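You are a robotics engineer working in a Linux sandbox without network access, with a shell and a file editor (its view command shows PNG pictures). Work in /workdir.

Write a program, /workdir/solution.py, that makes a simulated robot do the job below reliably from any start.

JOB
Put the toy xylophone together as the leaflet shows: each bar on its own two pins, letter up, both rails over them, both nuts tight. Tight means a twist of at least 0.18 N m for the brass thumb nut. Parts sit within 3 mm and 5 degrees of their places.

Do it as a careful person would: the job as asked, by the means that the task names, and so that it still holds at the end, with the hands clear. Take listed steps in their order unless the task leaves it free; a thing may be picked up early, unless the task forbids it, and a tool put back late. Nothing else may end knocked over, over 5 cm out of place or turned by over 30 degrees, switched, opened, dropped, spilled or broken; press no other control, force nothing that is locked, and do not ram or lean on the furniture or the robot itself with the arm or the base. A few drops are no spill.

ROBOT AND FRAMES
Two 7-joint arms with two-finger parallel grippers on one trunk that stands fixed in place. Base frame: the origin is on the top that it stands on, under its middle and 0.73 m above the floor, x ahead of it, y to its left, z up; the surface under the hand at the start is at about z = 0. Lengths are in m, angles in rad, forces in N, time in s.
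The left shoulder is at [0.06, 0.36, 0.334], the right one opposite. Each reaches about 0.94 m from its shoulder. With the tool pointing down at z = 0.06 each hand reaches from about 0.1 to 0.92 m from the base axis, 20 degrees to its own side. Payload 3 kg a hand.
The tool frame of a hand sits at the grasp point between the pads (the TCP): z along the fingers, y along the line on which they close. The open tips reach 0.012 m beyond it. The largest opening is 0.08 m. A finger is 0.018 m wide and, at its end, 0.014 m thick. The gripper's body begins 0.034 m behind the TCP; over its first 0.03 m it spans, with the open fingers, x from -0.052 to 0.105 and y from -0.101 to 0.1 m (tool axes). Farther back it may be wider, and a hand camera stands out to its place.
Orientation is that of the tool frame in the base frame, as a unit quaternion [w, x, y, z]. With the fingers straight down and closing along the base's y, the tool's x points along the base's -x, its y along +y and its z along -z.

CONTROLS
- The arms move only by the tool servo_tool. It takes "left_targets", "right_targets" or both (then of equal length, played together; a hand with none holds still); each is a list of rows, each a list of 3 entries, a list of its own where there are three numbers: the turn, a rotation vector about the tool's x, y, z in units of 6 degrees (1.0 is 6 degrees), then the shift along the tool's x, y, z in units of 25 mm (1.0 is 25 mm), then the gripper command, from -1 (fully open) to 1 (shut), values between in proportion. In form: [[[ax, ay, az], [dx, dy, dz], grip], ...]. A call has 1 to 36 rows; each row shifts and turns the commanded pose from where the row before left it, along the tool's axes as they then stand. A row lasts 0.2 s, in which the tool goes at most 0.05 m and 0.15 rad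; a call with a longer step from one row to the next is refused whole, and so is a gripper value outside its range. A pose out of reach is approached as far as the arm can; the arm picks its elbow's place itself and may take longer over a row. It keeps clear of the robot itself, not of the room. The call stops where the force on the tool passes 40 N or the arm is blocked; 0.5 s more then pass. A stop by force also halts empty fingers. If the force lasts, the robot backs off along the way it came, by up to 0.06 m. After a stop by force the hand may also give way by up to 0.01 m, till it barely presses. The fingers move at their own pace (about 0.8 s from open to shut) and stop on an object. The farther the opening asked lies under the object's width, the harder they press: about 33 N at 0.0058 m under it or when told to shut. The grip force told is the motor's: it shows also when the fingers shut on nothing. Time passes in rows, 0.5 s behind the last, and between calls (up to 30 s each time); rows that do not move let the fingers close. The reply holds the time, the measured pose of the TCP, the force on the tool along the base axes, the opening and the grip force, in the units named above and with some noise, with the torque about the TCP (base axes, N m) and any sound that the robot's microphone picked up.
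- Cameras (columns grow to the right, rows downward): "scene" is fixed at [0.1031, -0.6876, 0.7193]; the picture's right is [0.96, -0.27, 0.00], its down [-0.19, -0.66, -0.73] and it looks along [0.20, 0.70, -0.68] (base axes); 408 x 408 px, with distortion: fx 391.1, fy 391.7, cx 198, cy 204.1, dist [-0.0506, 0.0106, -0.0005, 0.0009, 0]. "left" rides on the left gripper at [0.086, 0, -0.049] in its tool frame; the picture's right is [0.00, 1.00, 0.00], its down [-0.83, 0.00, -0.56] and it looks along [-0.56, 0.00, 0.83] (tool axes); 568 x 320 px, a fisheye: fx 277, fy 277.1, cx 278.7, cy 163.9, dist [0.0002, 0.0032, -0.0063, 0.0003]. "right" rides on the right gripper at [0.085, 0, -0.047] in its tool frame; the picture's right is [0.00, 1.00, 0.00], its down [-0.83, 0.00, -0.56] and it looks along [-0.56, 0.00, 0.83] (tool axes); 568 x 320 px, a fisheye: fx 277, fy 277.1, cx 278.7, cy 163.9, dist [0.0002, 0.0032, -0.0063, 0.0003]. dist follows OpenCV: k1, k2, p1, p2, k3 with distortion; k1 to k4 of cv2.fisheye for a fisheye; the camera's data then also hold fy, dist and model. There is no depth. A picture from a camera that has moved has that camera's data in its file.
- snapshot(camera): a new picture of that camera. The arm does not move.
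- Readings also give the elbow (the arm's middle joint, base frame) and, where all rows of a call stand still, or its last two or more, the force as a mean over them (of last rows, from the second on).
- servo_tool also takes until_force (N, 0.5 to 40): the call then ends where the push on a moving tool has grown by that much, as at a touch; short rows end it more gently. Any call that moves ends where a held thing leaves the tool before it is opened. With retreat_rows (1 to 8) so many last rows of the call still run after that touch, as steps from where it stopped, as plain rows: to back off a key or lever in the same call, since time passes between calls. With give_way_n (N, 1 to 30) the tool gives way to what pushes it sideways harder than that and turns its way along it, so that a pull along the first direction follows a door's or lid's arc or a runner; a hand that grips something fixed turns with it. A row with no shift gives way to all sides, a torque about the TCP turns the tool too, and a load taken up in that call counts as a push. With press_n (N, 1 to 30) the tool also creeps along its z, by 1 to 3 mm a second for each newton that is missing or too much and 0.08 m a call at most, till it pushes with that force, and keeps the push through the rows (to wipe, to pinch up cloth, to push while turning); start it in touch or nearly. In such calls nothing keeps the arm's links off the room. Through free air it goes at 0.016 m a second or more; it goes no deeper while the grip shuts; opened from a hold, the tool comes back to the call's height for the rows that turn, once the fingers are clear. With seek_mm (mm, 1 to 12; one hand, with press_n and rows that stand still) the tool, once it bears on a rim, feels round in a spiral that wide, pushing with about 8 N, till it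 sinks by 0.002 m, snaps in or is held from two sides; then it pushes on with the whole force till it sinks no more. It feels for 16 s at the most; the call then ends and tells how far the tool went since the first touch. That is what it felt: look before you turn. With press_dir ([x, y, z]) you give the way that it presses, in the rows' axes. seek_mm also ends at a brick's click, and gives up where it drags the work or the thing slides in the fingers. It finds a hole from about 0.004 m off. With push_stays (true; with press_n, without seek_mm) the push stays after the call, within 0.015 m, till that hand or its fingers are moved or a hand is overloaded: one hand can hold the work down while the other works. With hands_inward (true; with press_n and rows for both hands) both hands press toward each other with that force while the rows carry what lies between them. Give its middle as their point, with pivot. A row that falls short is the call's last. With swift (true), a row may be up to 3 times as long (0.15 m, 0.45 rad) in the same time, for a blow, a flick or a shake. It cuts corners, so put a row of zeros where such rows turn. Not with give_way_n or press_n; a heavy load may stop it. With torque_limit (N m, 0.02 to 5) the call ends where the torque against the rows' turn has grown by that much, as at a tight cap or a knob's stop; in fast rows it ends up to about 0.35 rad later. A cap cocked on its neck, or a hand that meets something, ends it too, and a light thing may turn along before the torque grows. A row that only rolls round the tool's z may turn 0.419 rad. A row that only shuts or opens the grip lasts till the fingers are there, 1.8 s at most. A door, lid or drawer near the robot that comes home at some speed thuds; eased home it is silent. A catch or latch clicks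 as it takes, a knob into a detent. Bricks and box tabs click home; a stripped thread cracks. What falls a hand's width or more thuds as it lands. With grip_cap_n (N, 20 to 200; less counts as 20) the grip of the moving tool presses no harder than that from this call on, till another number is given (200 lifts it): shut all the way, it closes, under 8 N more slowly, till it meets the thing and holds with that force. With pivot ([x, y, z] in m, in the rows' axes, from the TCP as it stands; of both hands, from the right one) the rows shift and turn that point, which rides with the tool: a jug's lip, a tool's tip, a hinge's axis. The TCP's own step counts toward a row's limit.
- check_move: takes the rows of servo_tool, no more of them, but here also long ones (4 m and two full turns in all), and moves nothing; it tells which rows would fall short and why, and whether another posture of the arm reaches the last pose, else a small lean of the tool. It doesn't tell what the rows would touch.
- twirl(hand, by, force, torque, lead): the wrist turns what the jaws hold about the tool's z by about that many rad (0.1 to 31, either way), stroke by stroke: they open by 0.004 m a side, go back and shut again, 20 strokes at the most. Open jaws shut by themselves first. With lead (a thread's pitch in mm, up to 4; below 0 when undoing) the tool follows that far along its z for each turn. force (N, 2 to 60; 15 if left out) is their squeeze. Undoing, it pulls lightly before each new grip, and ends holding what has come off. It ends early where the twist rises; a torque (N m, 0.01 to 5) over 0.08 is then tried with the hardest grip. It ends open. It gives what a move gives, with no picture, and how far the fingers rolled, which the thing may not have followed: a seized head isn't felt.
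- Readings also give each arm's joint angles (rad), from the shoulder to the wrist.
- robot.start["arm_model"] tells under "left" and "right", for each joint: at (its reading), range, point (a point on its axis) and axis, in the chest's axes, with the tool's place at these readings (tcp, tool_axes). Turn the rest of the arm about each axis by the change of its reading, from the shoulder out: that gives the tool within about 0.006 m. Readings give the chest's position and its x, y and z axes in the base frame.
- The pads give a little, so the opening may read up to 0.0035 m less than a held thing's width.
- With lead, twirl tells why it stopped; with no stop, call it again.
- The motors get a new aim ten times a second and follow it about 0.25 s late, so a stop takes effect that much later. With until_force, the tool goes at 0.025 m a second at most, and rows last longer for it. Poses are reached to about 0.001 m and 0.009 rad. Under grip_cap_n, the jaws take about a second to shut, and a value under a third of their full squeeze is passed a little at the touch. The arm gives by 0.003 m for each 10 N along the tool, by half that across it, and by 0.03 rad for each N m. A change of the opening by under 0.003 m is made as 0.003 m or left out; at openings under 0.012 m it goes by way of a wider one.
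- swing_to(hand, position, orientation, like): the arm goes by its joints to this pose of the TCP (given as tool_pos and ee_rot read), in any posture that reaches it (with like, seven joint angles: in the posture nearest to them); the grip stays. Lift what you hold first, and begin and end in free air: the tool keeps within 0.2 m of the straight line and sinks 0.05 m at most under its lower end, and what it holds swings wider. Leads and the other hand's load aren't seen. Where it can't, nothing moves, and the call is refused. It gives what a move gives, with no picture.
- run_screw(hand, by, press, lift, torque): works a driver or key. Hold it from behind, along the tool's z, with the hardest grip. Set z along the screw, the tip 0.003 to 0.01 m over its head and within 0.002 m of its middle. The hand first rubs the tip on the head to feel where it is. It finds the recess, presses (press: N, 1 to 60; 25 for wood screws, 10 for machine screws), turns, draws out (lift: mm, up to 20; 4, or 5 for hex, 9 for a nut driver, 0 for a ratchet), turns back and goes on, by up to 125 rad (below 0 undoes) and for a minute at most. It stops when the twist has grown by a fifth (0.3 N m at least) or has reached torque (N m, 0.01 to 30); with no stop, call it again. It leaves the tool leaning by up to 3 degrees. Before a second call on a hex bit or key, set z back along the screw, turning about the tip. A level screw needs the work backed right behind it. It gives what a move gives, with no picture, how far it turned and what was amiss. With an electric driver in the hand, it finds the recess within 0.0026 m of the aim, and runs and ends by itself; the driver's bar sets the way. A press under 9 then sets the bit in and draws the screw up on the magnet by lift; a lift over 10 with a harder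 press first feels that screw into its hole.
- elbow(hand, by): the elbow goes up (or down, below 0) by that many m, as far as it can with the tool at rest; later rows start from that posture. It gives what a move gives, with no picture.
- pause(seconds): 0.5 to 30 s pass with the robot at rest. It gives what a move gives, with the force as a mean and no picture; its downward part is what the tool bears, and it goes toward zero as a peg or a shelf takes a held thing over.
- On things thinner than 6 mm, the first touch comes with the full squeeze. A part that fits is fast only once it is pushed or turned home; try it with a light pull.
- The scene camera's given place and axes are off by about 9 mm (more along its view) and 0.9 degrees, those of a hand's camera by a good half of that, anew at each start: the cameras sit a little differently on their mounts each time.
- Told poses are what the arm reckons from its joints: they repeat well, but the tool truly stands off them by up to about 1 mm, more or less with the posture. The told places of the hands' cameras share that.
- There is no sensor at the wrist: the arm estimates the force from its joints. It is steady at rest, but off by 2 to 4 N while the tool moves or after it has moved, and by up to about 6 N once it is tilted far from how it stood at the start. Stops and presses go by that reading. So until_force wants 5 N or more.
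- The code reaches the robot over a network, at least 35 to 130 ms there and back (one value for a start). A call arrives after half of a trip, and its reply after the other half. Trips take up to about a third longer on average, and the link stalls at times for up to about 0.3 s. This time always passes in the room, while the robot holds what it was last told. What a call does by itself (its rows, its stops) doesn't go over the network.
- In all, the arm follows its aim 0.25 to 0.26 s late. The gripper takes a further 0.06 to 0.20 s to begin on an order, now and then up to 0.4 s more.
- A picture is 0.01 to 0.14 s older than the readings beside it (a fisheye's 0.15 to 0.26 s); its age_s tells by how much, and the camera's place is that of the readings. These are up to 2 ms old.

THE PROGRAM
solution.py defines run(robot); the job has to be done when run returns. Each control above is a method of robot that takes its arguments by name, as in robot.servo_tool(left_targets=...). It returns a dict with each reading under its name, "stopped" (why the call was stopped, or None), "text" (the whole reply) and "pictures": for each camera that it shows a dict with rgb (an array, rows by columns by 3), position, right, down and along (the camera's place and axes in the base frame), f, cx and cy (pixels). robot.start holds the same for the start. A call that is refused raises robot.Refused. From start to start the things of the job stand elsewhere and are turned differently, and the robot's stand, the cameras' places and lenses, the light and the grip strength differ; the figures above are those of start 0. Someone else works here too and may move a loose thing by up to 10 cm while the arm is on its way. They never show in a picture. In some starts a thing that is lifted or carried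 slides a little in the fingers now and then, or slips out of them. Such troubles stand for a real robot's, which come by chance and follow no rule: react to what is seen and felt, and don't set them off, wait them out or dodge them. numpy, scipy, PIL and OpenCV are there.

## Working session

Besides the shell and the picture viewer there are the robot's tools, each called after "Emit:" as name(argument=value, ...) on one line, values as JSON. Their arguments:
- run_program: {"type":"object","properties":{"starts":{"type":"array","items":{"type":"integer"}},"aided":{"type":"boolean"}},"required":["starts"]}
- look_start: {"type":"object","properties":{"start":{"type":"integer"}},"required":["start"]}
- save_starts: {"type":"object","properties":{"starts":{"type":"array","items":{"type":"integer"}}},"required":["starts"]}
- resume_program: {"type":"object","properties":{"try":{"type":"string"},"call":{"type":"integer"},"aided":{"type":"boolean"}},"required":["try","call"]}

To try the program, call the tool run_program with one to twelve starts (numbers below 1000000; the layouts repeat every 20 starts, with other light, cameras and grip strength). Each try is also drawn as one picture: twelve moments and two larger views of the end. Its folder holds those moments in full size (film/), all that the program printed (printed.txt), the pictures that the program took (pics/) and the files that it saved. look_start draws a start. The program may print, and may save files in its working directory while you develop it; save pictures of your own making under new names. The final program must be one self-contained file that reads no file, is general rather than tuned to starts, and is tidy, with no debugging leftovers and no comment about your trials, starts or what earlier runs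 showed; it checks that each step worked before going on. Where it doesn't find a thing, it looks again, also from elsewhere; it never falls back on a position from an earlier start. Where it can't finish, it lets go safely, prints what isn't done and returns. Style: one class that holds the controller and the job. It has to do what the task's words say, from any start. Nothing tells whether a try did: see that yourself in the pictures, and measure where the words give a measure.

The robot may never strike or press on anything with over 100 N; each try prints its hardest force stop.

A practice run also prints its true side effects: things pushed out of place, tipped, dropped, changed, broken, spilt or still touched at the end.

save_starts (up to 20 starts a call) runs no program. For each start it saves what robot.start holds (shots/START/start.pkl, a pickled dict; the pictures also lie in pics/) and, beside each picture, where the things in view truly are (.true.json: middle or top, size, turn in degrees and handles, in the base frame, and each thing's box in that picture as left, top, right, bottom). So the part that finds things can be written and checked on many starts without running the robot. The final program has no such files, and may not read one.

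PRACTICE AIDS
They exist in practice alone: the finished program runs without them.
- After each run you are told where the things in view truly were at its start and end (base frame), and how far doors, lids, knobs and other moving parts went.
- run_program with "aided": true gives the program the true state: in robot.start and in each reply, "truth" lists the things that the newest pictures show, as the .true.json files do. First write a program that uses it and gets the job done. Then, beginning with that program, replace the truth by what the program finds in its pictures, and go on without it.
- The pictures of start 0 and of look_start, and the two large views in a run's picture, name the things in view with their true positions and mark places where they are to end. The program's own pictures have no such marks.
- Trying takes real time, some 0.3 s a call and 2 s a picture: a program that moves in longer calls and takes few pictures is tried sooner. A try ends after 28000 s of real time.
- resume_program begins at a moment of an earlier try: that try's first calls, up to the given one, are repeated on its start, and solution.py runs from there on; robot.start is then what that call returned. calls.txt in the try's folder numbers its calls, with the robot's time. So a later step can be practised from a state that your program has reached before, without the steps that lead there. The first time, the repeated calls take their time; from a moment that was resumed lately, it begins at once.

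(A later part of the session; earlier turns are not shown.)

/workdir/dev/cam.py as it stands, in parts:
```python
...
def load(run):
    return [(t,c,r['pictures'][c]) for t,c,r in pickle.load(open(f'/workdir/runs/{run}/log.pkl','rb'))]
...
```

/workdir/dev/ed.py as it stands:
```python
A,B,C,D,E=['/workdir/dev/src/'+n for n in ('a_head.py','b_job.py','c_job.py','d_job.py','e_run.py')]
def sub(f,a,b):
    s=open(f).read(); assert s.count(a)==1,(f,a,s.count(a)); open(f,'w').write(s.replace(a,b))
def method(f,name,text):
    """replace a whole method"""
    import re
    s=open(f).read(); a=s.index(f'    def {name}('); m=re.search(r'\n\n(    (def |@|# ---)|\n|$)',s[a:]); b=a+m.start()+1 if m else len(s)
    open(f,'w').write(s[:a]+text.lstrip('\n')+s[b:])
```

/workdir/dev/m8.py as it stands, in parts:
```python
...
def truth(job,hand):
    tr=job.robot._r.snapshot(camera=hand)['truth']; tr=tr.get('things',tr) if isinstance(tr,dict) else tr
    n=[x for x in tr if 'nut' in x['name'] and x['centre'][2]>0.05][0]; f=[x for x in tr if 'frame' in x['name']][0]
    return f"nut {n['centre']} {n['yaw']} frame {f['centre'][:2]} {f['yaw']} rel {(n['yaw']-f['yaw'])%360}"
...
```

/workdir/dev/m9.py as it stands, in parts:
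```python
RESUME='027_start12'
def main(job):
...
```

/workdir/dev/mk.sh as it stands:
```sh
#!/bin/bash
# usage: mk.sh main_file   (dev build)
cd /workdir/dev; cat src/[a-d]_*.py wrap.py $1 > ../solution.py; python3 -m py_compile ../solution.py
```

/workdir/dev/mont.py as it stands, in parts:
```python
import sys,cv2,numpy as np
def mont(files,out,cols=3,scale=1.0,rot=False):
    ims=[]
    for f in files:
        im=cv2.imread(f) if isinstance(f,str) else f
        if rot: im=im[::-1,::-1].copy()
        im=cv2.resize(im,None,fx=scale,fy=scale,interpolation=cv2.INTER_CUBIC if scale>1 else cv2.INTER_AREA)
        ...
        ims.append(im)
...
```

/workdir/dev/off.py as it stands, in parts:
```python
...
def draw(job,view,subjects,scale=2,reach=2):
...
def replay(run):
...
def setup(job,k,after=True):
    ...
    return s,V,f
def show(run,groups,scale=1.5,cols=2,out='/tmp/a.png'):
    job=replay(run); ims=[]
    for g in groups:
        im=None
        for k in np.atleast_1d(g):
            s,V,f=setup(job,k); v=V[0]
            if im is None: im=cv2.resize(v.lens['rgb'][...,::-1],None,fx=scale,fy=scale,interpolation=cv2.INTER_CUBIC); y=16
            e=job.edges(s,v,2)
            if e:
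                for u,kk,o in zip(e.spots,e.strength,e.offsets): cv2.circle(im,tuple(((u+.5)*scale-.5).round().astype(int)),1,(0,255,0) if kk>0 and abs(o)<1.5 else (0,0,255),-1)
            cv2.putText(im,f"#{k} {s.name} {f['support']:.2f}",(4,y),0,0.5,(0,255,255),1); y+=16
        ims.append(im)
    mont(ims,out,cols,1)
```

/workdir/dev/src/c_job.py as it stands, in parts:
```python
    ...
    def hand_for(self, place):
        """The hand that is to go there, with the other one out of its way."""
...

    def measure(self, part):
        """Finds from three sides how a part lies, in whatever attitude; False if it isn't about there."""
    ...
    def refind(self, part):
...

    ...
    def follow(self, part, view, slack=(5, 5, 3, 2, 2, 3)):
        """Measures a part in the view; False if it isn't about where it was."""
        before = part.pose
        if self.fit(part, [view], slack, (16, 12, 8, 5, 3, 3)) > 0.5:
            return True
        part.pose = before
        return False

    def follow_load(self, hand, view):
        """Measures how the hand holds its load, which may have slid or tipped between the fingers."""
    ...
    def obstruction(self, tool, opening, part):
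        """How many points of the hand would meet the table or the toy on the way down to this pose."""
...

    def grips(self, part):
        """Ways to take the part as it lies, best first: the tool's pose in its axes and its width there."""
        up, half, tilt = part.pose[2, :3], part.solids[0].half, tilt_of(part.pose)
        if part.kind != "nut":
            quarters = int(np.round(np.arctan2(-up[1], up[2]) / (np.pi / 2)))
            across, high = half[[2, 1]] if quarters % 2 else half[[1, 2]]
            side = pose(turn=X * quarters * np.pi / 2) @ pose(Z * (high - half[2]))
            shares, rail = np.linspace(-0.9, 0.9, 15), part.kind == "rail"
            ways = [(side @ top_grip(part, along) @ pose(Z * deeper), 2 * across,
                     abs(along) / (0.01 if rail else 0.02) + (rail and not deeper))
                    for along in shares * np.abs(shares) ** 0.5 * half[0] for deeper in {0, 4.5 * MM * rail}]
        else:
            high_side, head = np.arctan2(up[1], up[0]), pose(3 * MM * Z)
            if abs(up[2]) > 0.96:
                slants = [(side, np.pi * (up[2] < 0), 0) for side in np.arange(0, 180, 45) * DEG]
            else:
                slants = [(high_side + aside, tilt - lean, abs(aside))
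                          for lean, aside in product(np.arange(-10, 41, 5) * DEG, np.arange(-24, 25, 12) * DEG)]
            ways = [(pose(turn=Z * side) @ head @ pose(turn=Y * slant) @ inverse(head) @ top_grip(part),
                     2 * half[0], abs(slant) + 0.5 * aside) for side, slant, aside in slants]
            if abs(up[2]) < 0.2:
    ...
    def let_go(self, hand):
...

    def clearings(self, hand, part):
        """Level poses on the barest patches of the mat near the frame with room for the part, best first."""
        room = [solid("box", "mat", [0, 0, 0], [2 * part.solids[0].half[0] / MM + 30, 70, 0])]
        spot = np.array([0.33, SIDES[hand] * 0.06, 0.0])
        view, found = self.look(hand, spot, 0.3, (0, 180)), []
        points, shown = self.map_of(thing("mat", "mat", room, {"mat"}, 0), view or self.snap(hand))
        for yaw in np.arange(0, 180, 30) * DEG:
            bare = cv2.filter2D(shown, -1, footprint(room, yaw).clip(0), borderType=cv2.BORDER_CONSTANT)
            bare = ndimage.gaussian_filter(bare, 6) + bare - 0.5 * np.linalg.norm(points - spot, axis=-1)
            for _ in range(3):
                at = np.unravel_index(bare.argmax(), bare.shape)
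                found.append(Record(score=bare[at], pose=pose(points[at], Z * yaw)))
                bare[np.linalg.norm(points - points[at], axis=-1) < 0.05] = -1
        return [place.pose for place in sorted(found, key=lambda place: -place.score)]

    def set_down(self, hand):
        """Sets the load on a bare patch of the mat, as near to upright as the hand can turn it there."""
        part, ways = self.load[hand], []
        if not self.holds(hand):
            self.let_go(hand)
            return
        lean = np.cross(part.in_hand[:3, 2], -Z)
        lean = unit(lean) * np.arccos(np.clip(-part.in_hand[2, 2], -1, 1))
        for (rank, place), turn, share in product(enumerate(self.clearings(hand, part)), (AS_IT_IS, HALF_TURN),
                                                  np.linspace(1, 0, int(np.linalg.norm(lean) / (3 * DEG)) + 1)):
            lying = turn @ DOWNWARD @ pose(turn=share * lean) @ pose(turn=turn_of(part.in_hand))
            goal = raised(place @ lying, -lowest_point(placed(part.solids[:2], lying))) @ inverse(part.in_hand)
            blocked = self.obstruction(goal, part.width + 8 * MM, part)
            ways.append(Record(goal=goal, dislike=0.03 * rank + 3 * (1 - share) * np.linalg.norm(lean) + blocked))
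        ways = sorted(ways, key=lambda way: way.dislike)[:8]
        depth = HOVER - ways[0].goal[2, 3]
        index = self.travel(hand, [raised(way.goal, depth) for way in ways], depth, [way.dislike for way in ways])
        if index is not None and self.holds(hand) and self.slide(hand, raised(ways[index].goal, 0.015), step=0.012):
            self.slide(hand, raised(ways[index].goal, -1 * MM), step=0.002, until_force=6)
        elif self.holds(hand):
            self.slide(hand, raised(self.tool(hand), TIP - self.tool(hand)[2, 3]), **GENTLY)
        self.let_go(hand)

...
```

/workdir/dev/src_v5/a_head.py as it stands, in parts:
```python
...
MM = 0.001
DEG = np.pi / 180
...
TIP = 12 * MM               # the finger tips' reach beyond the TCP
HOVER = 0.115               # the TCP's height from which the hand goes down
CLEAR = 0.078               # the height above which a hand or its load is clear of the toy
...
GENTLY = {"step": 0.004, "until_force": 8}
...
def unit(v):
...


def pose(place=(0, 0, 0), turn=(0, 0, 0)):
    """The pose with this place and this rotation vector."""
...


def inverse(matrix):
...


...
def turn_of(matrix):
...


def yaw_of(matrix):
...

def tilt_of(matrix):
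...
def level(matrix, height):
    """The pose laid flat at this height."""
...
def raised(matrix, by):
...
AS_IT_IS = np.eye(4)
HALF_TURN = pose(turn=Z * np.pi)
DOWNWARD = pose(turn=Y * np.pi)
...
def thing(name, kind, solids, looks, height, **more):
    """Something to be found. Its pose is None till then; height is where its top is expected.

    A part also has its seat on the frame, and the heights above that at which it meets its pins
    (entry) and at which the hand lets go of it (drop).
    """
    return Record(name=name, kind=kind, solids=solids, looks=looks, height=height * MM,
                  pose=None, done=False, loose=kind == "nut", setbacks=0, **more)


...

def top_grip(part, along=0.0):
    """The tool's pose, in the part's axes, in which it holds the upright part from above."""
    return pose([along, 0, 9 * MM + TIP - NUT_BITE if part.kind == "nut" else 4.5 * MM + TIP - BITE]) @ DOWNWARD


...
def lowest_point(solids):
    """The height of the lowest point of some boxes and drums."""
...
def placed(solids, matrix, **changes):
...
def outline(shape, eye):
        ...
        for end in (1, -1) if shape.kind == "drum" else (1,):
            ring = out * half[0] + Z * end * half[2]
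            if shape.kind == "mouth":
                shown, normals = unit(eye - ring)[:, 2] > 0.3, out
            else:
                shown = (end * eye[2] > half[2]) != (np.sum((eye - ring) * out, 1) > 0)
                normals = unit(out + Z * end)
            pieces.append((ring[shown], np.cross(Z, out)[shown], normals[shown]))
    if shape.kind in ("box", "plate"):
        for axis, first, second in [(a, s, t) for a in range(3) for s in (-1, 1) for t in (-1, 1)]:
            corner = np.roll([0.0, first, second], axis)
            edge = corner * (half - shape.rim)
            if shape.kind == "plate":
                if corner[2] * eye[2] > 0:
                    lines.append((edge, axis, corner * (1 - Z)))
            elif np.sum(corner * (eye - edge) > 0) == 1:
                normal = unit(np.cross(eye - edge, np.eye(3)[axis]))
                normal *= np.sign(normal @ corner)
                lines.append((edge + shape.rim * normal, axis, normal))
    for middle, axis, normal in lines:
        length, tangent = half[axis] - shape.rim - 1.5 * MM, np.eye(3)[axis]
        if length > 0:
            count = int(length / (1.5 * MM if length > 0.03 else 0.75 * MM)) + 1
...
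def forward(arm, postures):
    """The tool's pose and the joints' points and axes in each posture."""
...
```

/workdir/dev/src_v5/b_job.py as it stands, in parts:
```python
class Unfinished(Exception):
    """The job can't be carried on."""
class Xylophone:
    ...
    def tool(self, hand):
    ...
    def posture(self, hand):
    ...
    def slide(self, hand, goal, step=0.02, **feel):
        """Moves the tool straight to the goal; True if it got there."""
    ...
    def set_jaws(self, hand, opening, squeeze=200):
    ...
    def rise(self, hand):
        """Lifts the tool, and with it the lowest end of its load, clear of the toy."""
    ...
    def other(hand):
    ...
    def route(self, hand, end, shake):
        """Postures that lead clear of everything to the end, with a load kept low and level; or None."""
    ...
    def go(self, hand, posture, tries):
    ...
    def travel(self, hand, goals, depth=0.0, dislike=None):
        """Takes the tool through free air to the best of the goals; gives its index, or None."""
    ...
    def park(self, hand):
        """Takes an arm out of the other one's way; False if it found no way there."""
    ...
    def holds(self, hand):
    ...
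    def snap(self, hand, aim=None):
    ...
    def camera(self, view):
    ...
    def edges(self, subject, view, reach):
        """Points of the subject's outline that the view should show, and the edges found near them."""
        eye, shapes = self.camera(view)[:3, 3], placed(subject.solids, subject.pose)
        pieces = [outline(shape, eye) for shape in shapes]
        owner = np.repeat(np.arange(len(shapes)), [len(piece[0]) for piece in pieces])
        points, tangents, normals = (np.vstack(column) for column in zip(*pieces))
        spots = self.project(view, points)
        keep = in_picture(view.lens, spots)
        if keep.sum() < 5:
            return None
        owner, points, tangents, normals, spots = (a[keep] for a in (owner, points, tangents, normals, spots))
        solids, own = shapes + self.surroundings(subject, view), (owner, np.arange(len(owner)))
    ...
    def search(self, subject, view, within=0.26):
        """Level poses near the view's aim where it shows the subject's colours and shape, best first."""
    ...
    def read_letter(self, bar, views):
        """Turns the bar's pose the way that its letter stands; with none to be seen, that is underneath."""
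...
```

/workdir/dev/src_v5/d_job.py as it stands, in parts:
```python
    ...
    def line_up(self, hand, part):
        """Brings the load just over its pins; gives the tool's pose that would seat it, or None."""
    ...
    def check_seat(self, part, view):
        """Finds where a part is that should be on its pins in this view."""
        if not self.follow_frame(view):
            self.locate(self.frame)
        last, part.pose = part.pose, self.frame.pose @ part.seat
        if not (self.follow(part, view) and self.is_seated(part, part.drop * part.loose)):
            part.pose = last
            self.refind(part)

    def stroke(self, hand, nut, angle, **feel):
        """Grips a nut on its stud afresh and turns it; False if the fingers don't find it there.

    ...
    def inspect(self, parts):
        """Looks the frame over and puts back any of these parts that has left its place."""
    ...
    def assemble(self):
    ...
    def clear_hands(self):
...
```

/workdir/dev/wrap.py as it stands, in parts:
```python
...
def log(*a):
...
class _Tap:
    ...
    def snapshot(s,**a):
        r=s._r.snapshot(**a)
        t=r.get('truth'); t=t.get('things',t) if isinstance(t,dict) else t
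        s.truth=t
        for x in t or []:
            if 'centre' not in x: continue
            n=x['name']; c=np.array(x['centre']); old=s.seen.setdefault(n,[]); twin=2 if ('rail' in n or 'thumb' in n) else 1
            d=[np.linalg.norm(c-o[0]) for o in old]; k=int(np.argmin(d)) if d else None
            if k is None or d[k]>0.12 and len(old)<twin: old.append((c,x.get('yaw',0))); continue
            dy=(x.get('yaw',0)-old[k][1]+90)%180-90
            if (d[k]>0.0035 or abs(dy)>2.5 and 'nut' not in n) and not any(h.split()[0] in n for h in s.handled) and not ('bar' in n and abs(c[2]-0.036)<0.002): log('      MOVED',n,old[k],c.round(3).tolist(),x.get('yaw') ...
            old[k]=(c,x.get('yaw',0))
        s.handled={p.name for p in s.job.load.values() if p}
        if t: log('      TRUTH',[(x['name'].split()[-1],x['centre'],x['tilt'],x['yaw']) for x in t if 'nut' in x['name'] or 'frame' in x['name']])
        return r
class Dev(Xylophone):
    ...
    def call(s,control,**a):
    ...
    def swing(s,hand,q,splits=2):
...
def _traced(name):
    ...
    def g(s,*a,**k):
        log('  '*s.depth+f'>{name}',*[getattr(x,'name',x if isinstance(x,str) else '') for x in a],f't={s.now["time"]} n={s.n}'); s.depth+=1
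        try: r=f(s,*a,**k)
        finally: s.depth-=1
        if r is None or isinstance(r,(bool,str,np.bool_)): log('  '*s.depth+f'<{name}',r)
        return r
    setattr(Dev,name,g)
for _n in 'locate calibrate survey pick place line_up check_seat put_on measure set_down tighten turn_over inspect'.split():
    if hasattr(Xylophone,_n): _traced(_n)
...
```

```bash
cd /workdir/dev; python3 - <<'E'
from ed import *
sub(A,'''    if shape.kind in ("box", "plate"):
        for axis''','''    if shape.kind in ("box", "plate"):
        top = max([*np.eye(3), *-np.eye(3)], key=lambda face: face @ shape.pose[2, :3])
        for axis''')
sub(A,'''                if corner[2] * eye[2] > 0:
                    lines.append((edge, axis, corner * (1 - Z)))''','''                if corner @ top > 0:
                    lines.append((edge, axis, corner - top))''')
sub(A,'''pose=None, done=False, loose=kind == "nut", setbacks=0, **more)''','''pose=None, home=None, done=False, loose=kind == "nut", setbacks=0, **more)''')
sub(C,'''            shares, rail = np.linspace(-0.9, 0.9, 15), part.kind == "rail"
            ways = [(side @ top_grip(part, along) @ pose(Z * deeper), 2 * across,
                     abs(along) / (0.01 if rail else 0.02) + (rail and not deeper))
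                    for along in shares * np.abs(shares) ** 0.5 * half[0] for deeper in {0, 4.5 * MM * rail}]
''','''            shares, rail = np.linspace(-0.9, 0.9, 15), part.kind == "rail"
            deepest = 4.5 * MM if rail and quarters == 0 else 0
            ways = [(side @ top_grip(part, along) @ pose(Z * deeper), 2 * across,
                     abs(along) / (0.01 if rail else 0.02) + (deeper < deepest))
                    for along in shares * np.abs(shares) ** 0.5 * half[0] for deeper in {0, deepest}]
''')
method(C,'pick','''
    def reach_for(self, part):
        """Brings a hand over the part, the nearer one if it can; gives the hand and its grip."""
        near, grips = self.hand_for(part.pose[:3, 3]), self.grips(part)
        depth = HOVER - (part.pose @ grips[0].pose)[2, 3]
        for hand in (near, self.other(near)):
            self.park(self.other(hand))
            index = self.travel(hand, [raised(part.pose @ grip.pose, depth) for grip in grips], depth,
                                [grip.dislike for grip in grips])
            if index is not None:
                return hand, grips[index]
        raise Unfinished(f"the {part.name} is out of reach")

    def straddle(self, hand, part, grip):
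        """Lowers the open fingers round the part, watching it; False if it has moved or they can't get there."""
        self.set_jaws(hand, grip.width + 14 * MM)
        for gap in (0.035, 0.0):
            view = self.snap(hand)
            if not self.follow(part, view):
                return False
            if tilt_of(part.pose) < (8 if part.kind == "nut" else 4) * DEG:
                part.pose = pose(part.pose[:3, 3], Z * yaw_of(part.pose))
            goal = raised(part.pose @ grip.pose, gap)
            self.slide(hand, goal, **({"step": 0.012} if gap else GENTLY))
            if np.linalg.norm(self.tool(hand)[:3, 3] - goal[:3, 3]) > (5 if part.kind == "rail" else 3) * MM:
                return False
        if part.kind == "bar" and abs(part.pose[2, 2]) > 0.7:
            self.read_letter(part, [view])
        return True

    def topple(self, hand, part):
        """Nudges a straddled part that stands on its edge onto its back; False if it doesn't or has no room."""
        away = -unit(part.pose[:3, 2] * [1, 1, 0])
        touch = pose(6 * MM * away) @ self.tool(hand)
        if part.kind == "nut" or abs(part.pose[2, 1]) < 0.97 or self.obstruction(pose(0.016 * away) @ touch, 0.04, part):
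            return False
        self.slide(hand, touch, **GENTLY)
        self.slide(hand, pose(0.016 * away + 0.011 * Z) @ touch, step=0.002, until_force=8)
        return True

    def pick(self, part):
        """Takes a part from above by its sides; gives the hand that holds it, or None."""
        hand, grip = self.reach_for(part)
        if self.straddle(hand, part, grip) and not self.topple(hand, part):
            if part.home is None:
                part.home = level(part.pose, lowest_point(placed(part.solids[:2], part.pose)))
            self.load[hand], part.in_hand, part.width = part, inverse(grip.pose), grip.width
            self.set_jaws(hand, 0)
        if self.holds(hand):
            self.rise(hand)
        if self.holds(hand):
            self.follow_load(hand, self.snap(hand))
            return hand
        self.let_go(hand)
        return None
''')
method(C,'set_down','''
    def lower(self, hand, places):
        """Lowers the load onto one of the places, as near to upright as it can be; False if none is reached."""
        part, ways = self.load[hand], []
        lean = unit(np.cross(part.in_hand[:3, 2], -Z)) * np.arccos(np.clip(-part.in_hand[2, 2], -1, 1))
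        angle = np.linalg.norm(lean)
        for (rank, place), turn, share in product(enumerate(places), (AS_IT_IS, HALF_TURN),
                                                  np.linspace(1, 0, int(angle / (3 * DEG)) + 1)):
            lying = turn @ DOWNWARD @ pose(turn=share * lean) @ pose(turn=turn_of(part.in_hand))
            goal = raised(place @ lying, -lowest_point(placed(part.solids[:2], lying))) @ inverse(part.in_hand)
            blocked = self.obstruction(raised(goal, 2.5 * MM), part.width + 8 * MM, part)
            ways.append(Record(goal=goal, dislike=0.03 * rank + 3 * (1 - share) * angle + blocked))
        ways = sorted(ways, key=lambda way: way.dislike)[:16]
        depth = max(HOVER - ways[0].goal[2, 3], CLEAR + 0.01)
        index = self.travel(hand, [raised(way.goal, depth) for way in ways], depth, [way.dislike for way in ways])
        if index is None or not self.holds(hand):
            return False
        if self.slide(hand, raised(ways[index].goal, 0.015), step=0.012):
            self.slide(hand, raised(ways[index].goal, -1 * MM), step=0.002, until_force=6)
        return True

    def set_down(self, hand):
        """Puts the load back where it came from if it only needs a new grip, else on a bare patch of the mat."""
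        part = self.load[hand]
        down = self.holds(hand) and part.kind != "nut" and part.in_hand[2, 2] < -0.7 and self.lower(hand, [part.home])
        if self.holds(hand) and not down:
            places = self.clearings(hand, part)
            down = self.holds(hand) and (self.lower(hand, places) or self.holds(hand) and self.lower(hand, [part.home]))
        if self.holds(hand) and not down:
            self.slide(hand, raised(self.tool(hand), TIP - self.tool(hand)[2, 3]), **GENTLY)
        self.let_go(hand)
''')
sub(C,'''    def clearings(self, hand, part):
        """Level poses on the barest patches of the mat near the frame with room for the part, best first."""
''','''    def clearings(self, hand, part):
        """Level poses on the barest patches of the mat with room for the part and the hand, best first."""
''')
sub(C,'''        return [place.pose for place in sorted(found, key=lambda place: -place.score)]''','''        for place in found:
            grips = [raised(place.pose @ turn, 4.5 * MM) @ top_grip(part) for turn in (AS_IT_IS, HALF_TURN)]
            place.score -= min(self.obstruction(grip, 0.04, part) for grip in grips) > 0
        return [place.pose for place in sorted(found, key=lambda place: -place.score)]''')
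sub(D,'''            self.refind(part)
        raise Unfinished(f"the {part.name} can't''','''            self.refind(part)
            if part.kind == "rail":
                self.inspect(self.bars)
        raise Unfinished(f"the {part.name} can't''')
E
cat > t19.py <<'E'
from off import *
job=replay('027_start12'); F=job.D['fits']; V=job.D['views']
k=[i for i,f in enumerate(F) if f['views'][0]==67][0]
s,vs,f=setup(job,k,False); print(f['views'],s.pose[:3,3])
# bars done
it=iter(vs); job.look=lambda *a,**k: next(it); job.hand_for=lambda p: vs[0].hand
of=job.fit
def fit(sub,*a,**k):
    r=of(sub,*a,**k); print(round(r,2),sub.pose[:3,3]*1000,sub.pose[2,:3]); return r
job.fit=fit
print(job.measure(s),s.pose[:3,3]*1000,s.pose[2,:3])
mont([draw(job,v,[s],1.5) for v in vs],'/tmp/a.png',2,1)
E
python3 t19.py
```

```text
[67, 68, 69] [ 0.35 -0.06  0.03]
0.28 [353.12 -58.92  17.88] [0.04 0.52 0.85]
0.29 [487.05 -48.77  34.57] [0.09 0.38 0.92]
0.12 [485.09 -47.07  35.93] [0.12 0.54 0.83]
0.27 [490.55 -48.64  38.93] [ 0.12 -0.29  0.95]
0.2 [490.61 -44.18  36.46] [0.08 0.79 0.6 ]
0.26 [491.51 -48.14  43.36] [ 0.13 -0.8   0.59]
0.24 [486.78 -47.33  32.94] [0.06 1.   0.04]
0.25 [485.47 -65.1   33.18] [0.09 0.37 0.92]
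0.23 [482.68 -66.82  34.81] [0.09 0.53 0.84]
0.3 [489.46 -64.45  36.78] [ 0.11 -0.29  0.95]
0.09 [486.24 -66.49  32.54] [0.1  0.92 0.38]
0.16 [488.82 -63.89  41.54] [ 0.15 -0.78  0.61]
0.15 [482.1  -65.98  31.7 ] [ 0.09  0.98 -0.16]
0.31 [489.49 -27.18  38.33] [0.15 0.36 0.92]
0.3 [488.51 -27.67  38.66] [0.14 0.43 0.89]
0.32 [492.04 -29.23  43.06] [ 0.2  -0.23  0.95]
0.11 [492.01 -27.67  37.25] [0.09 0.86 0.5 ]
0.27 [492.2  -31.23  46.82] [ 0.12 -0.78  0.61]
0.17 [487.09 -23.19  36.31] [ 0.11  0.97 -0.2 ]
0.31 [491.47 -29.33  42.63] [ 0.2  -0.12  0.97]
0.24 [355.23 -61.01  13.48] [0.01 0.57 0.82]
0.25 [355.24 -61.1   13.3 ] [0.01 0.58 0.82]
0.46 [358.44 -59.62   6.83] [-0.   -1.    0.06]
0.5 [359.07 -59.63   6.84] [-0.    1.    0.02]
0.53 [358.57 -59.58   6.82] [-0.   -1.    0.04]
0.52 [358.82 -59.62   6.83] [-0.    1.   -0.01]
0.24 [355.25 -61.54  13.49] [0.02 0.57 0.82]
0.24 [355.23 -61.53  13.38] [0.02 0.58 0.82]
0.36 [358.46 -60.     6.83] [-0.   -1.    0.05]
0.5 [359.07 -59.76   6.85] [-0.    1.    0.02]
0.52 [358.58 -59.71   6.82] [-0.   -1.    0.04]
0.51 [358.84 -59.73   6.84] [-0.    1.   -0.01]
0.27 [355.24 -60.34  13.41] [0.01 0.57 0.82]
0.28 [355.24 -60.42  13.22] [0.01 0.58 0.81]
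0.46 [358.45 -59.52   6.82] [-0.   -1.    0.06]
0.48 [359.09 -59.44   6.83] [-0.    1.    0.03]
0.51 [358.57 -59.48   6.8 ] [-0.   -1.    0.04]
0.52 [358.83 -59.47   6.82] [-0.    1.   -0.01]
True [358.57 -59.58   6.82] [-0.   -1.    0.04]
```

View /tmp/a.png

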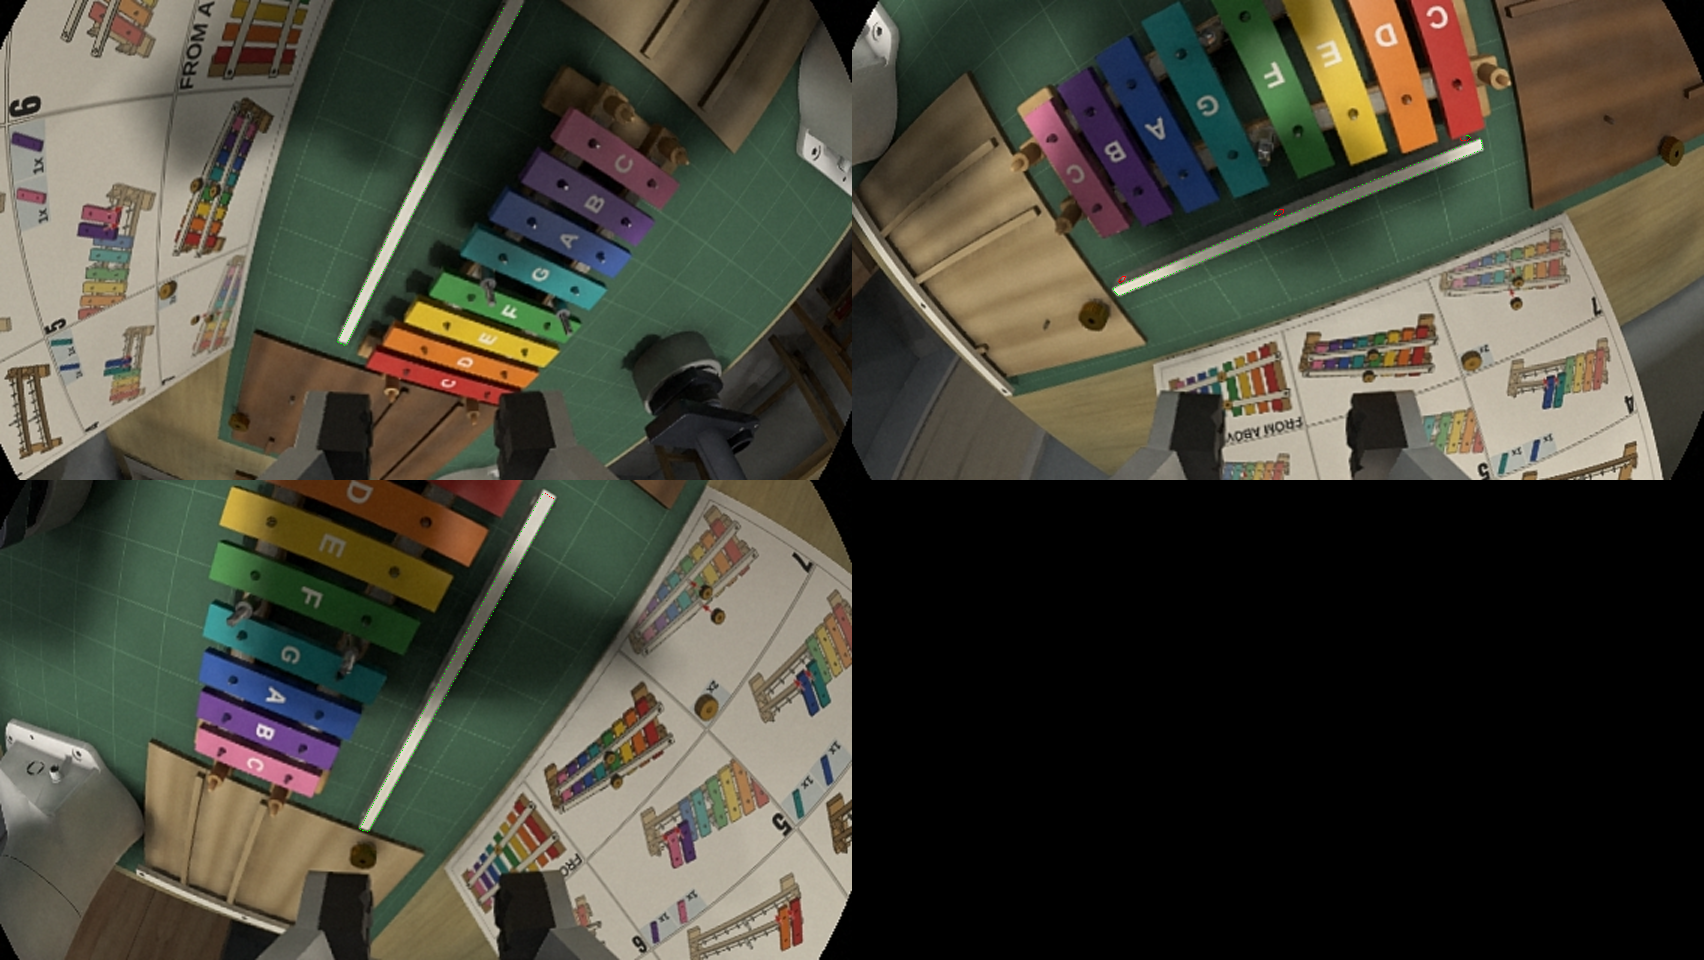

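```bash
cd /workdir/dev; python3 - <<'E'
from ed import *
sub(A,'''def top_grip(''','''def shows_no_holes(part):
    """Whether this is a rail on its edge: its holes are then lost in the shade of its sides."""
    return part.kind == "rail" and abs(part.pose[2, 1]) > 0.7


def top_grip(''')
sub(B,'''        eye, shapes = self.camera(view)[:3, 3], placed(subject.solids, subject.pose)
''','''        shapes = placed(subject.solids[:1] if shows_no_holes(subject) else subject.solids, subject.pose)
        eye = self.camera(view)[:3, 3]
''')
sub(C,'''        before = part.pose
        if self.fit(part, [view], slack, (16''','''        before, slack = part.pose, (0.1, *slack[1:]) if shows_no_holes(part) else slack
        if self.fit(part, [view], slack, (16''')
# dev logger: twins
sub('wrap.py',"if k is None or d[k]>0.12 and len(old)<twin:","if k is None or d[k]>0.03 and len(old)<twin:")
sub('wrap.py',"for _n in 'locate","for _n in 'topple lower reach_for locate")
sub('wrap.py','''        if t: log('      TRUTH',[(x['name'].split()[-1],x['centre'],x['tilt'],x['yaw']) for x in t if 'nut' in x['name'] or 'frame' in x['name']])''',
'''        w=getattr(s.job,'watch','nut').split()[0]
        if t: log('      TRUTH',[(x['name'].split()[-1],x['centre'],x['tilt'],x['yaw']) for x in t if w in x['name'] and 'tilt' in x or 'frame' in x['name']])''')
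sub('wrap.py','''if (d[k]>0.0035 or''','''if twin==1 and (d[k]>0.0035 or''')
sub('wrap.py','''        log('  '*s.depth+f'>{name}',''','''        if name=='put_on': s.watch=a[0].name
        log('  '*s.depth+f'>{name}',''')
E
python3 t19.py | tail -3
cat > m10.py <<'E'
DROPS={'bar':1,'rail':2,'nut':2}
def main(job):
    rng=np.random.default_rng(int(abs(job.now['left_tool_pos'][0]*1e4+job.now['right_tool_pos'][1]*1e5))+SEED); count={}; go=job.go; line_up=job.line_up; armed=[False]
    def line_up2(hand,part):
        armed[0]=count.get(id(part),0)<DROPS[part.kind]
        try: return line_up(hand,part)
        finally: armed[0]=False
    def go2(hand,posture,tries):
        part=job.load[hand]
        if not(armed[0] and part): return go(hand,posture,tries)
        stops=job.route(hand,posture,min(tries,2))
        if stops is None: return False
        P=np.vstack([job.posture(hand),stops]); u=rng.uniform(0.05,0.95)*len(stops); k=int(u)
        if not all(job.swing(hand,q) for q in [*stops[:k],P[k]+(P[k+1]-P[k])*(u-k)]): return False
        armed[0]=False; count[id(part)]=count.get(id(part),0)+1
        T=forward(job.arms[hand],P[k:k+2])[0]; t=job.tool(hand); d=unit((T[1,:3,3]-T[0,:3,3])*[1,1,0])@t[:3,:3]*rng.uniform(0.3,1.2)
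        roll=rng.uniform(-1,1,3)*[1.2 if part.kind=='bar' else 0.6,0.4,0.3]*rng.choice([0.3,1])/1.1
        op=1-(part.width+0.006)/0.04
        job.call('servo_tool',**{hand+'_targets':[[list(roll),list(d*0.5),1.0],[list(roll),list(d),op],[list(roll),list(d*0.6),op],[[0,0,0],[0,0,0],op]]})
        job.set_jaws(hand,0); log('   DROPPED',part.name,job.tool(hand)[:3,3]*1000); return False
    job.go=go2; job.line_up=line_up2
    try: job.assemble()
    except (Unfinished, job.robot.Refused) as e: print('STOPPED',e); log('UNFINISHED',e)
    job.clear_hands()
SEED=1
E
cat > sum2.py <<'E'
import sys,re
for run in sys.argv[1:]:
    print('==',run); line=''; L=open(f'/workdir/runs/{run}/out.txt').read().split('\n'); truth=''; fits=[]
    for i,l in enumerate(L):
        t=l.strip()
        if t.startswith('TRUTH'): truth=t
        if t.startswith('fit#'): fits.append(t)
        if l.startswith('>put_on'): print(line) if line else 0; line=f'{i} '+t.split()[1]+':'
        elif l.startswith('>inspect'): line+=' |inspect'
        elif t.startswith('>measure'): fits=[]; who=t.split()[1]
        elif t.startswith('<measure'):
            b=max(fits,key=lambda x:float(re.search(r' (\d\.\d\d) ',x).group(1))) if fits else ''
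            tr=[x for x in eval(truth[6:]) if x[0]!='frame'] if truth else []
            m=re.search(r' (\d\.\d\d) \[([^\]]*)\]',b); p=[float(v) for v in m.group(2).split()] if m else [0,0,0]
            e=lambda x:sum((a*1000-c)**2 for a,c in zip(x[1],p))**.5
            tr=min(tr,key=e) if tr else None
            line+=f" M{'' if 'True' in t else '-FAIL'}@{i}({m.group(1) if m else ''}"+(f' z{tr[1][2]*1000:.0f} t{tr[2]} e{e(tr):.0f})' if tr else ')')
        elif t.startswith('<pick'): line+=' pick'+('-FAIL' if 'None' in t else '')
        elif t.startswith('<place'): line+=' placed' if 'True' in t else ''
        elif t=='<topple True': line+=' TOPPLE'
        elif t.startswith('>set_down') and l[0]==' ': line+=' SETDOWN'
        elif t.startswith('<lower False'): line+=' lower-FAIL'
        elif t.startswith('>turn_over'): line+=' TURN'
        elif t.startswith('>locate'): line+=' LOCATE-'+t.split()[1]
        elif t.startswith('>tighten'): line+=' tighten'
        elif t.startswith('DROPPED'): line+=' DROP'
        elif 'held thing left' in t and t.startswith('STOP'): line+=' (slip)'
        elif t.startswith('STOP') and 'torque' not in t and 'as much as' not in t: line+=f' [{t[5:70]}]'
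        elif t.startswith('MOVED xylo'): line+=' {'+t.split()[2]+'}'
        elif t.startswith(('UNFIN','Traceback')) or 'Error' in t: line+=' '+t
    print(line)
E
./mk.sh m10.py
```

```text
0.77 [358.57 -59.43   6.78] [-0.   -1.    0.04]
0.76 [358.86 -59.51   6.81] [-0.  1. -0.]
True [358.57 -59.43   6.78] [-0.   -1.    0.04]
```

Emit:
run_program(starts=[1,12,3,6], aided=true)

```text
start 1: the program ran to its end; ended at 1503 s after 913 calls; force stops 0; side effects: none; picture: runs/029_start1/film.png
truly, at the start (base frame, m): xylophone frame middle [0.264, 0.009, 0.035], turned -88.0 degrees; blue tone bar middle [0.242, 0.225, 0.021], turned -90.0 degrees; red tone bar middle [0.242, 0.275, 0.021], turned -90.0 degrees; pink tone bar middle [0.242, 0.325, 0.021], turned -90.0 degrees; yellow tone bar middle [0.242, 0.375, 0.021], turned -90.0 degrees; keeper rail middle [0.3, 0.425, 0.021], turned 0.0 degrees; green tone bar middle [0.229, -0.195, 0.021], turned -89.0 degrees; purple tone bar middle [0.23, -0.245, 0.021], turned -89.0 degrees; orange tone bar middle [0.231, -0.295, 0.021], turned -89.0 degrees; teal tone bar middle [0.232, -0.345, 0.021], turned -89.0 degrees; keeper rail middle [0.291, -0.393, 0.021], turned 1.0 degrees; brass thumb nut middle [0.405, 0.32, 0.017], turned 151.0 degrees; brass thumb nut middle [0.348, -0.301, 0.017], turned 15.0 degrees; xylophone leaflet middle [0.573, -0.001, 0.133], turned -91.0 degrees; pale parts board middle [0.284, -0.294, 0.01], turned -89.0 degrees
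truly, at the end (base frame, m): xylophone frame middle [0.242, 0.062, 0.035], turned -91.0 degrees; blue tone bar middle [0.241, 0.238, 0.021], turned -91.0 degrees; red tone bar middle [0.244, 0.181, 0.036], turned -91.0 degrees; pink tone bar middle [0.242, 0.338, 0.021], turned -91.0 degrees; yellow tone bar middle [0.244, 0.115, 0.036], turned -91.0 degrees; keeper rail middle [0.301, 0.437, 0.021], turned -1.0 degrees; green tone bar middle [0.259, 0.044, 0.043], turned -178.0 degrees; purple tone bar middle [0.23, -0.245, 0.021], turned -89.0 degrees; orange tone bar middle [0.244, 0.148, 0.036], turned -91.0 degrees; teal tone bar middle [0.232, -0.345, 0.021], turned -89.0 degrees; keeper rail middle [0.291, -0.393, 0.021], turned 1.0 degrees; brass thumb nut middle [0.405, 0.331, 0.017], turned 150.0 degrees; brass thumb nut middle [0.348, -0.301, 0.017], turned 15.0 degrees; buggy wing middle [0.4, 0.6, 0.043], turned -90.0 degrees; buggy aerial middle [0.4, 0.655, 0.058], turned -90.0 degrees; dark parts board middle [0.295, 0.338, 0.01], turned -91.0 degrees
STOPPED the green bar can't be brought to its place
done: ['red', 'orange', 'yellow'] t 1502.5 calls 913 pics 167 cpu 383 ['frame 5mm 0deg', 'bar 6mm 6deg', 'frame 6mm 0deg', 'bar 5mm 1deg', 'frame 5mm 0deg', 'bar 5mm 0deg', 'frame 5mm 0deg', 'bar 5mm 0deg']

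start 12: the program ran to its end; ended at 667 s after 417 calls; force stops 0; side effects: none; picture: runs/029_start12/film.png
truly, at the start (base frame, m): xylophone frame middle [0.26, -0.039, 0.035], turned -89.0 degrees; blue tone bar middle [0.242, 0.16, 0.021], turned -90.0 degrees; red tone bar middle [0.242, 0.21, 0.021], turned -90.0 degrees; pink tone bar middle [0.242, 0.26, 0.021], turned -90.0 degrees; yellow tone bar middle [0.242, 0.31, 0.021], turned -90.0 degrees; keeper rail middle [0.299, 0.36, 0.021], turned 0.0 degrees; green tone bar middle [0.234, -0.248, 0.021], turned -93.0 degrees; purple tone bar middle [0.231, -0.298, 0.021], turned -93.0 degrees; orange tone bar middle [0.228, -0.348, 0.021], turned -93.0 degrees; teal tone bar middle [0.225, -0.397, 0.021], turned -93.0 degrees; keeper rail middle [0.279, -0.451, 0.021], turned -3.0 degrees; brass thumb nut middle [0.431, 0.303, 0.017], turned 146.0 degrees; brass thumb nut middle [0.373, -0.25, 0.017], turned -151.0 degrees; xylophone leaflet middle [0.556, -0.038, 0.133], turned -89.0 degrees; pale parts board middle [0.28, -0.351, 0.01], turned -93.0 degrees
truly, at the end (base frame, m): xylophone frame middle [0.26, -0.039, 0.035], turned -89.0 degrees; blue tone bar middle [0.242, 0.16, 0.021], turned -90.0 degrees; red tone bar middle [0.258, 0.08, 0.036], turned -89.0 degrees; pink tone bar middle [0.242, 0.26, 0.021], turned -90.0 degrees; yellow tone bar middle [0.294, -0.009, 0.043], turned 100.0 degrees; keeper rail middle [0.299, 0.36, 0.021], turned 0.0 degrees; green tone bar middle [0.234, -0.248, 0.021], turned -93.0 degrees; purple tone bar middle [0.231, -0.298, 0.021], turned -93.0 degrees; orange tone bar middle [0.258, 0.047, 0.036], turned -89.0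 degrees; teal tone bar middle [0.225, -0.397, 0.021], turned -93.0 degrees; keeper rail middle [0.279, -0.451, 0.021], turned -3.0 degrees; brass thumb nut middle [0.431, 0.303, 0.017], turned 146.0 degrees; brass thumb nut middle [0.373, -0.25, 0.017], turned -151.0 degrees; buggy wing middle [0.4, 0.55, 0.043], turned -90.0 degrees; buggy aerial middle [0.4, 0.605, 0.058], turned -90.0 degrees; pale parts board middle [0.28, -0.351, 0.01], turned -93.0 degrees
STOPPED the yellow bar is nowhere to be seen
done: ['red', 'orange'] t 667.2 calls 417 pics 76 cpu 164 []

start 3: the program ran to its end; ended at 894 s after 568 calls; force stops 0; side effects: none; picture: runs/029_start3/film.png
truly, at the start (base frame, m): xylophone frame middle [0.308, 0.008, 0.035], turned -104.0 degrees; blue tone bar middle [0.293, 0.225, 0.021], turned -90.0 degrees; red tone bar middle [0.293, 0.275, 0.021], turned -90.0 degrees; pink tone bar middle [0.293, 0.325, 0.021], turned -90.0 degrees; yellow tone bar middle [0.293, 0.375, 0.021], turned -90.0 degrees; keeper rail middle [0.35, 0.425, 0.021], turned 0.0 degrees; green tone bar middle [0.28, -0.21, 0.021], turned -91.0 degrees; purple tone bar middle [0.279, -0.26, 0.021], turned -91.0 degrees; orange tone bar middle [0.278, -0.31, 0.021], turned -91.0 degrees; teal tone bar middle [0.277, -0.36, 0.021], turned -91.0 degrees; keeper rail middle [0.334, -0.411, 0.021], turned -1.0 degrees; brass thumb nut middle [0.438, 0.335, 0.017], turned -107.0 degrees; brass thumb nut middle [0.399, -0.287, 0.017], turned -62.0 degrees; xylophone leaflet middle [0.603, -0.061, 0.133], turned -91.0 degrees; pale parts board middle [0.33, -0.311, 0.01], turned -91.0 degrees
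truly, at the end (base frame, m): xylophone frame middle [0.308, 0.008, 0.035], turned -104.0 degrees; blue tone bar middle [0.292, 0.225, 0.021], turned -90.0 degrees; red tone bar middle [0.336, 0.124, 0.036], turned -104.0 degrees; pink tone bar middle [0.292, 0.325, 0.021], turned -90.0 degrees; yellow tone bar middle [0.32, 0.059, 0.036], turned -104.0 degrees; keeper rail middle [0.35, 0.425, 0.021], turned 0.0 degrees; green tone bar middle [0.308, -0.026, 0.042], turned -104.0 degrees; purple tone bar middle [0.279, -0.26, 0.021], turned -91.0 degrees; orange tone bar middle [0.329, 0.092, 0.036], turned -104.0 degrees; teal tone bar middle [0.277, -0.36, 0.021], turned -91.0 degrees; keeper rail middle [0.334, -0.411, 0.021], turned -1.0 degrees; brass thumb nut middle [0.438, 0.335, 0.017], turned -107.0 degrees; brass thumb nut middle [0.399, -0.287, 0.017], turned -62.0 degrees; buggy wing middle [0.45, 0.6, 0.043], turned -90.0 degrees; dark parts board middle [0.345, 0.325, 0.01], turned -90.0 degrees; pale parts board middle [0.33, -0.311, 0.01], turned -91.0 degrees
truly, parts that move: window sash turns from 0 (shut) to 80 (open) degrees: 0 at the start, 0 to 0 on the way, 0 at the end
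STOPPED the green bar is out of reach
done: ['red', 'orange', 'yellow'] t 893.9 calls 568 pics 95 cpu 196 []

start 6: the program ran to its end; ended at 403 s after 240 calls; force stops 0; side effects: none; picture: runs/029_start6/film.png
truly, at the start (base frame, m): xylophone frame middle [0.356, 0.013, 0.035], turned 100.0 degrees; blue tone bar middle [0.292, 0.225, 0.021], turned -90.0 degrees; red tone bar middle [0.292, 0.275, 0.021], turned -90.0 degrees; pink tone bar middle [0.292, 0.325, 0.021], turned -90.0 degrees; yellow tone bar middle [0.292, 0.375, 0.021], turned -90.0 degrees; keeper rail middle [0.35, 0.425, 0.021], turned 0.0 degrees; green tone bar middle [0.277, -0.206, 0.021], turned -91.0 degrees; purple tone bar middle [0.276, -0.256, 0.021], turned -91.0 degrees; orange tone bar middle [0.276, -0.306, 0.021], turned -91.0 degrees; teal tone bar middle [0.275, -0.356, 0.021], turned -91.0 degrees; keeper rail middle [0.332, -0.407, 0.021], turned -1.0 degrees; brass thumb nut middle [0.5, 0.259, 0.011], turned -23.0 degrees; brass thumb nut middle [0.464, -0.287, 0.017], turned -32.0 degrees; xylophone leaflet middle [0.604, 0.015, 0.133], turned -90.0 degrees; pale parts board middle [0.328, -0.307, 0.01], turned -91.0 degrees; dark parts board middle [0.345, 0.325, 0.01], turned -90.0 degrees
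truly, at the end (base frame, m): xylophone frame middle [0.356, 0.013, 0.035], turned 100.0 degrees; blue tone bar middle [0.292, 0.225, 0.021], turned -90.0 degrees; red tone bar middle [0.378, -0.105, 0.036], turned 101.0 degrees; pink tone bar middle [0.292, 0.325, 0.021], turned -90.0 degrees; yellow tone bar middle [0.292, 0.375, 0.021], turned -90.0 degrees; keeper rail middle [0.35, 0.425, 0.021], turned 0.0 degrees; green tone bar middle [0.277, -0.206, 0.021], turned -91.0 degrees; purple tone bar middle [0.276, -0.256, 0.021], turned -91.0 degrees; orange tone bar middle [0.409, -0.043, 0.044], turned 68.0 degrees; teal tone bar middle [0.275, -0.356, 0.021], turned -91.0 degrees; keeper rail middle [0.332, -0.407, 0.021], turned -1.0 degrees; brass thumb nut middle [0.5, 0.259, 0.011], turned -23.0 degrees; brass thumb nut middle [0.464, -0.287, 0.017], turned -32.0 degrees; buggy wing middle [0.45, 0.6, 0.043], turned -90.0 degrees; dark parts board middle [0.345, 0.325, 0.01], turned -90.0 degrees; buggy aerial middle [0.45, 0.655, 0.058], turned -90.0 degrees
STOPPED the orange bar is out of reach
done: ['red'] t 403.1 calls 240 pics 38 cpu 107 []
```

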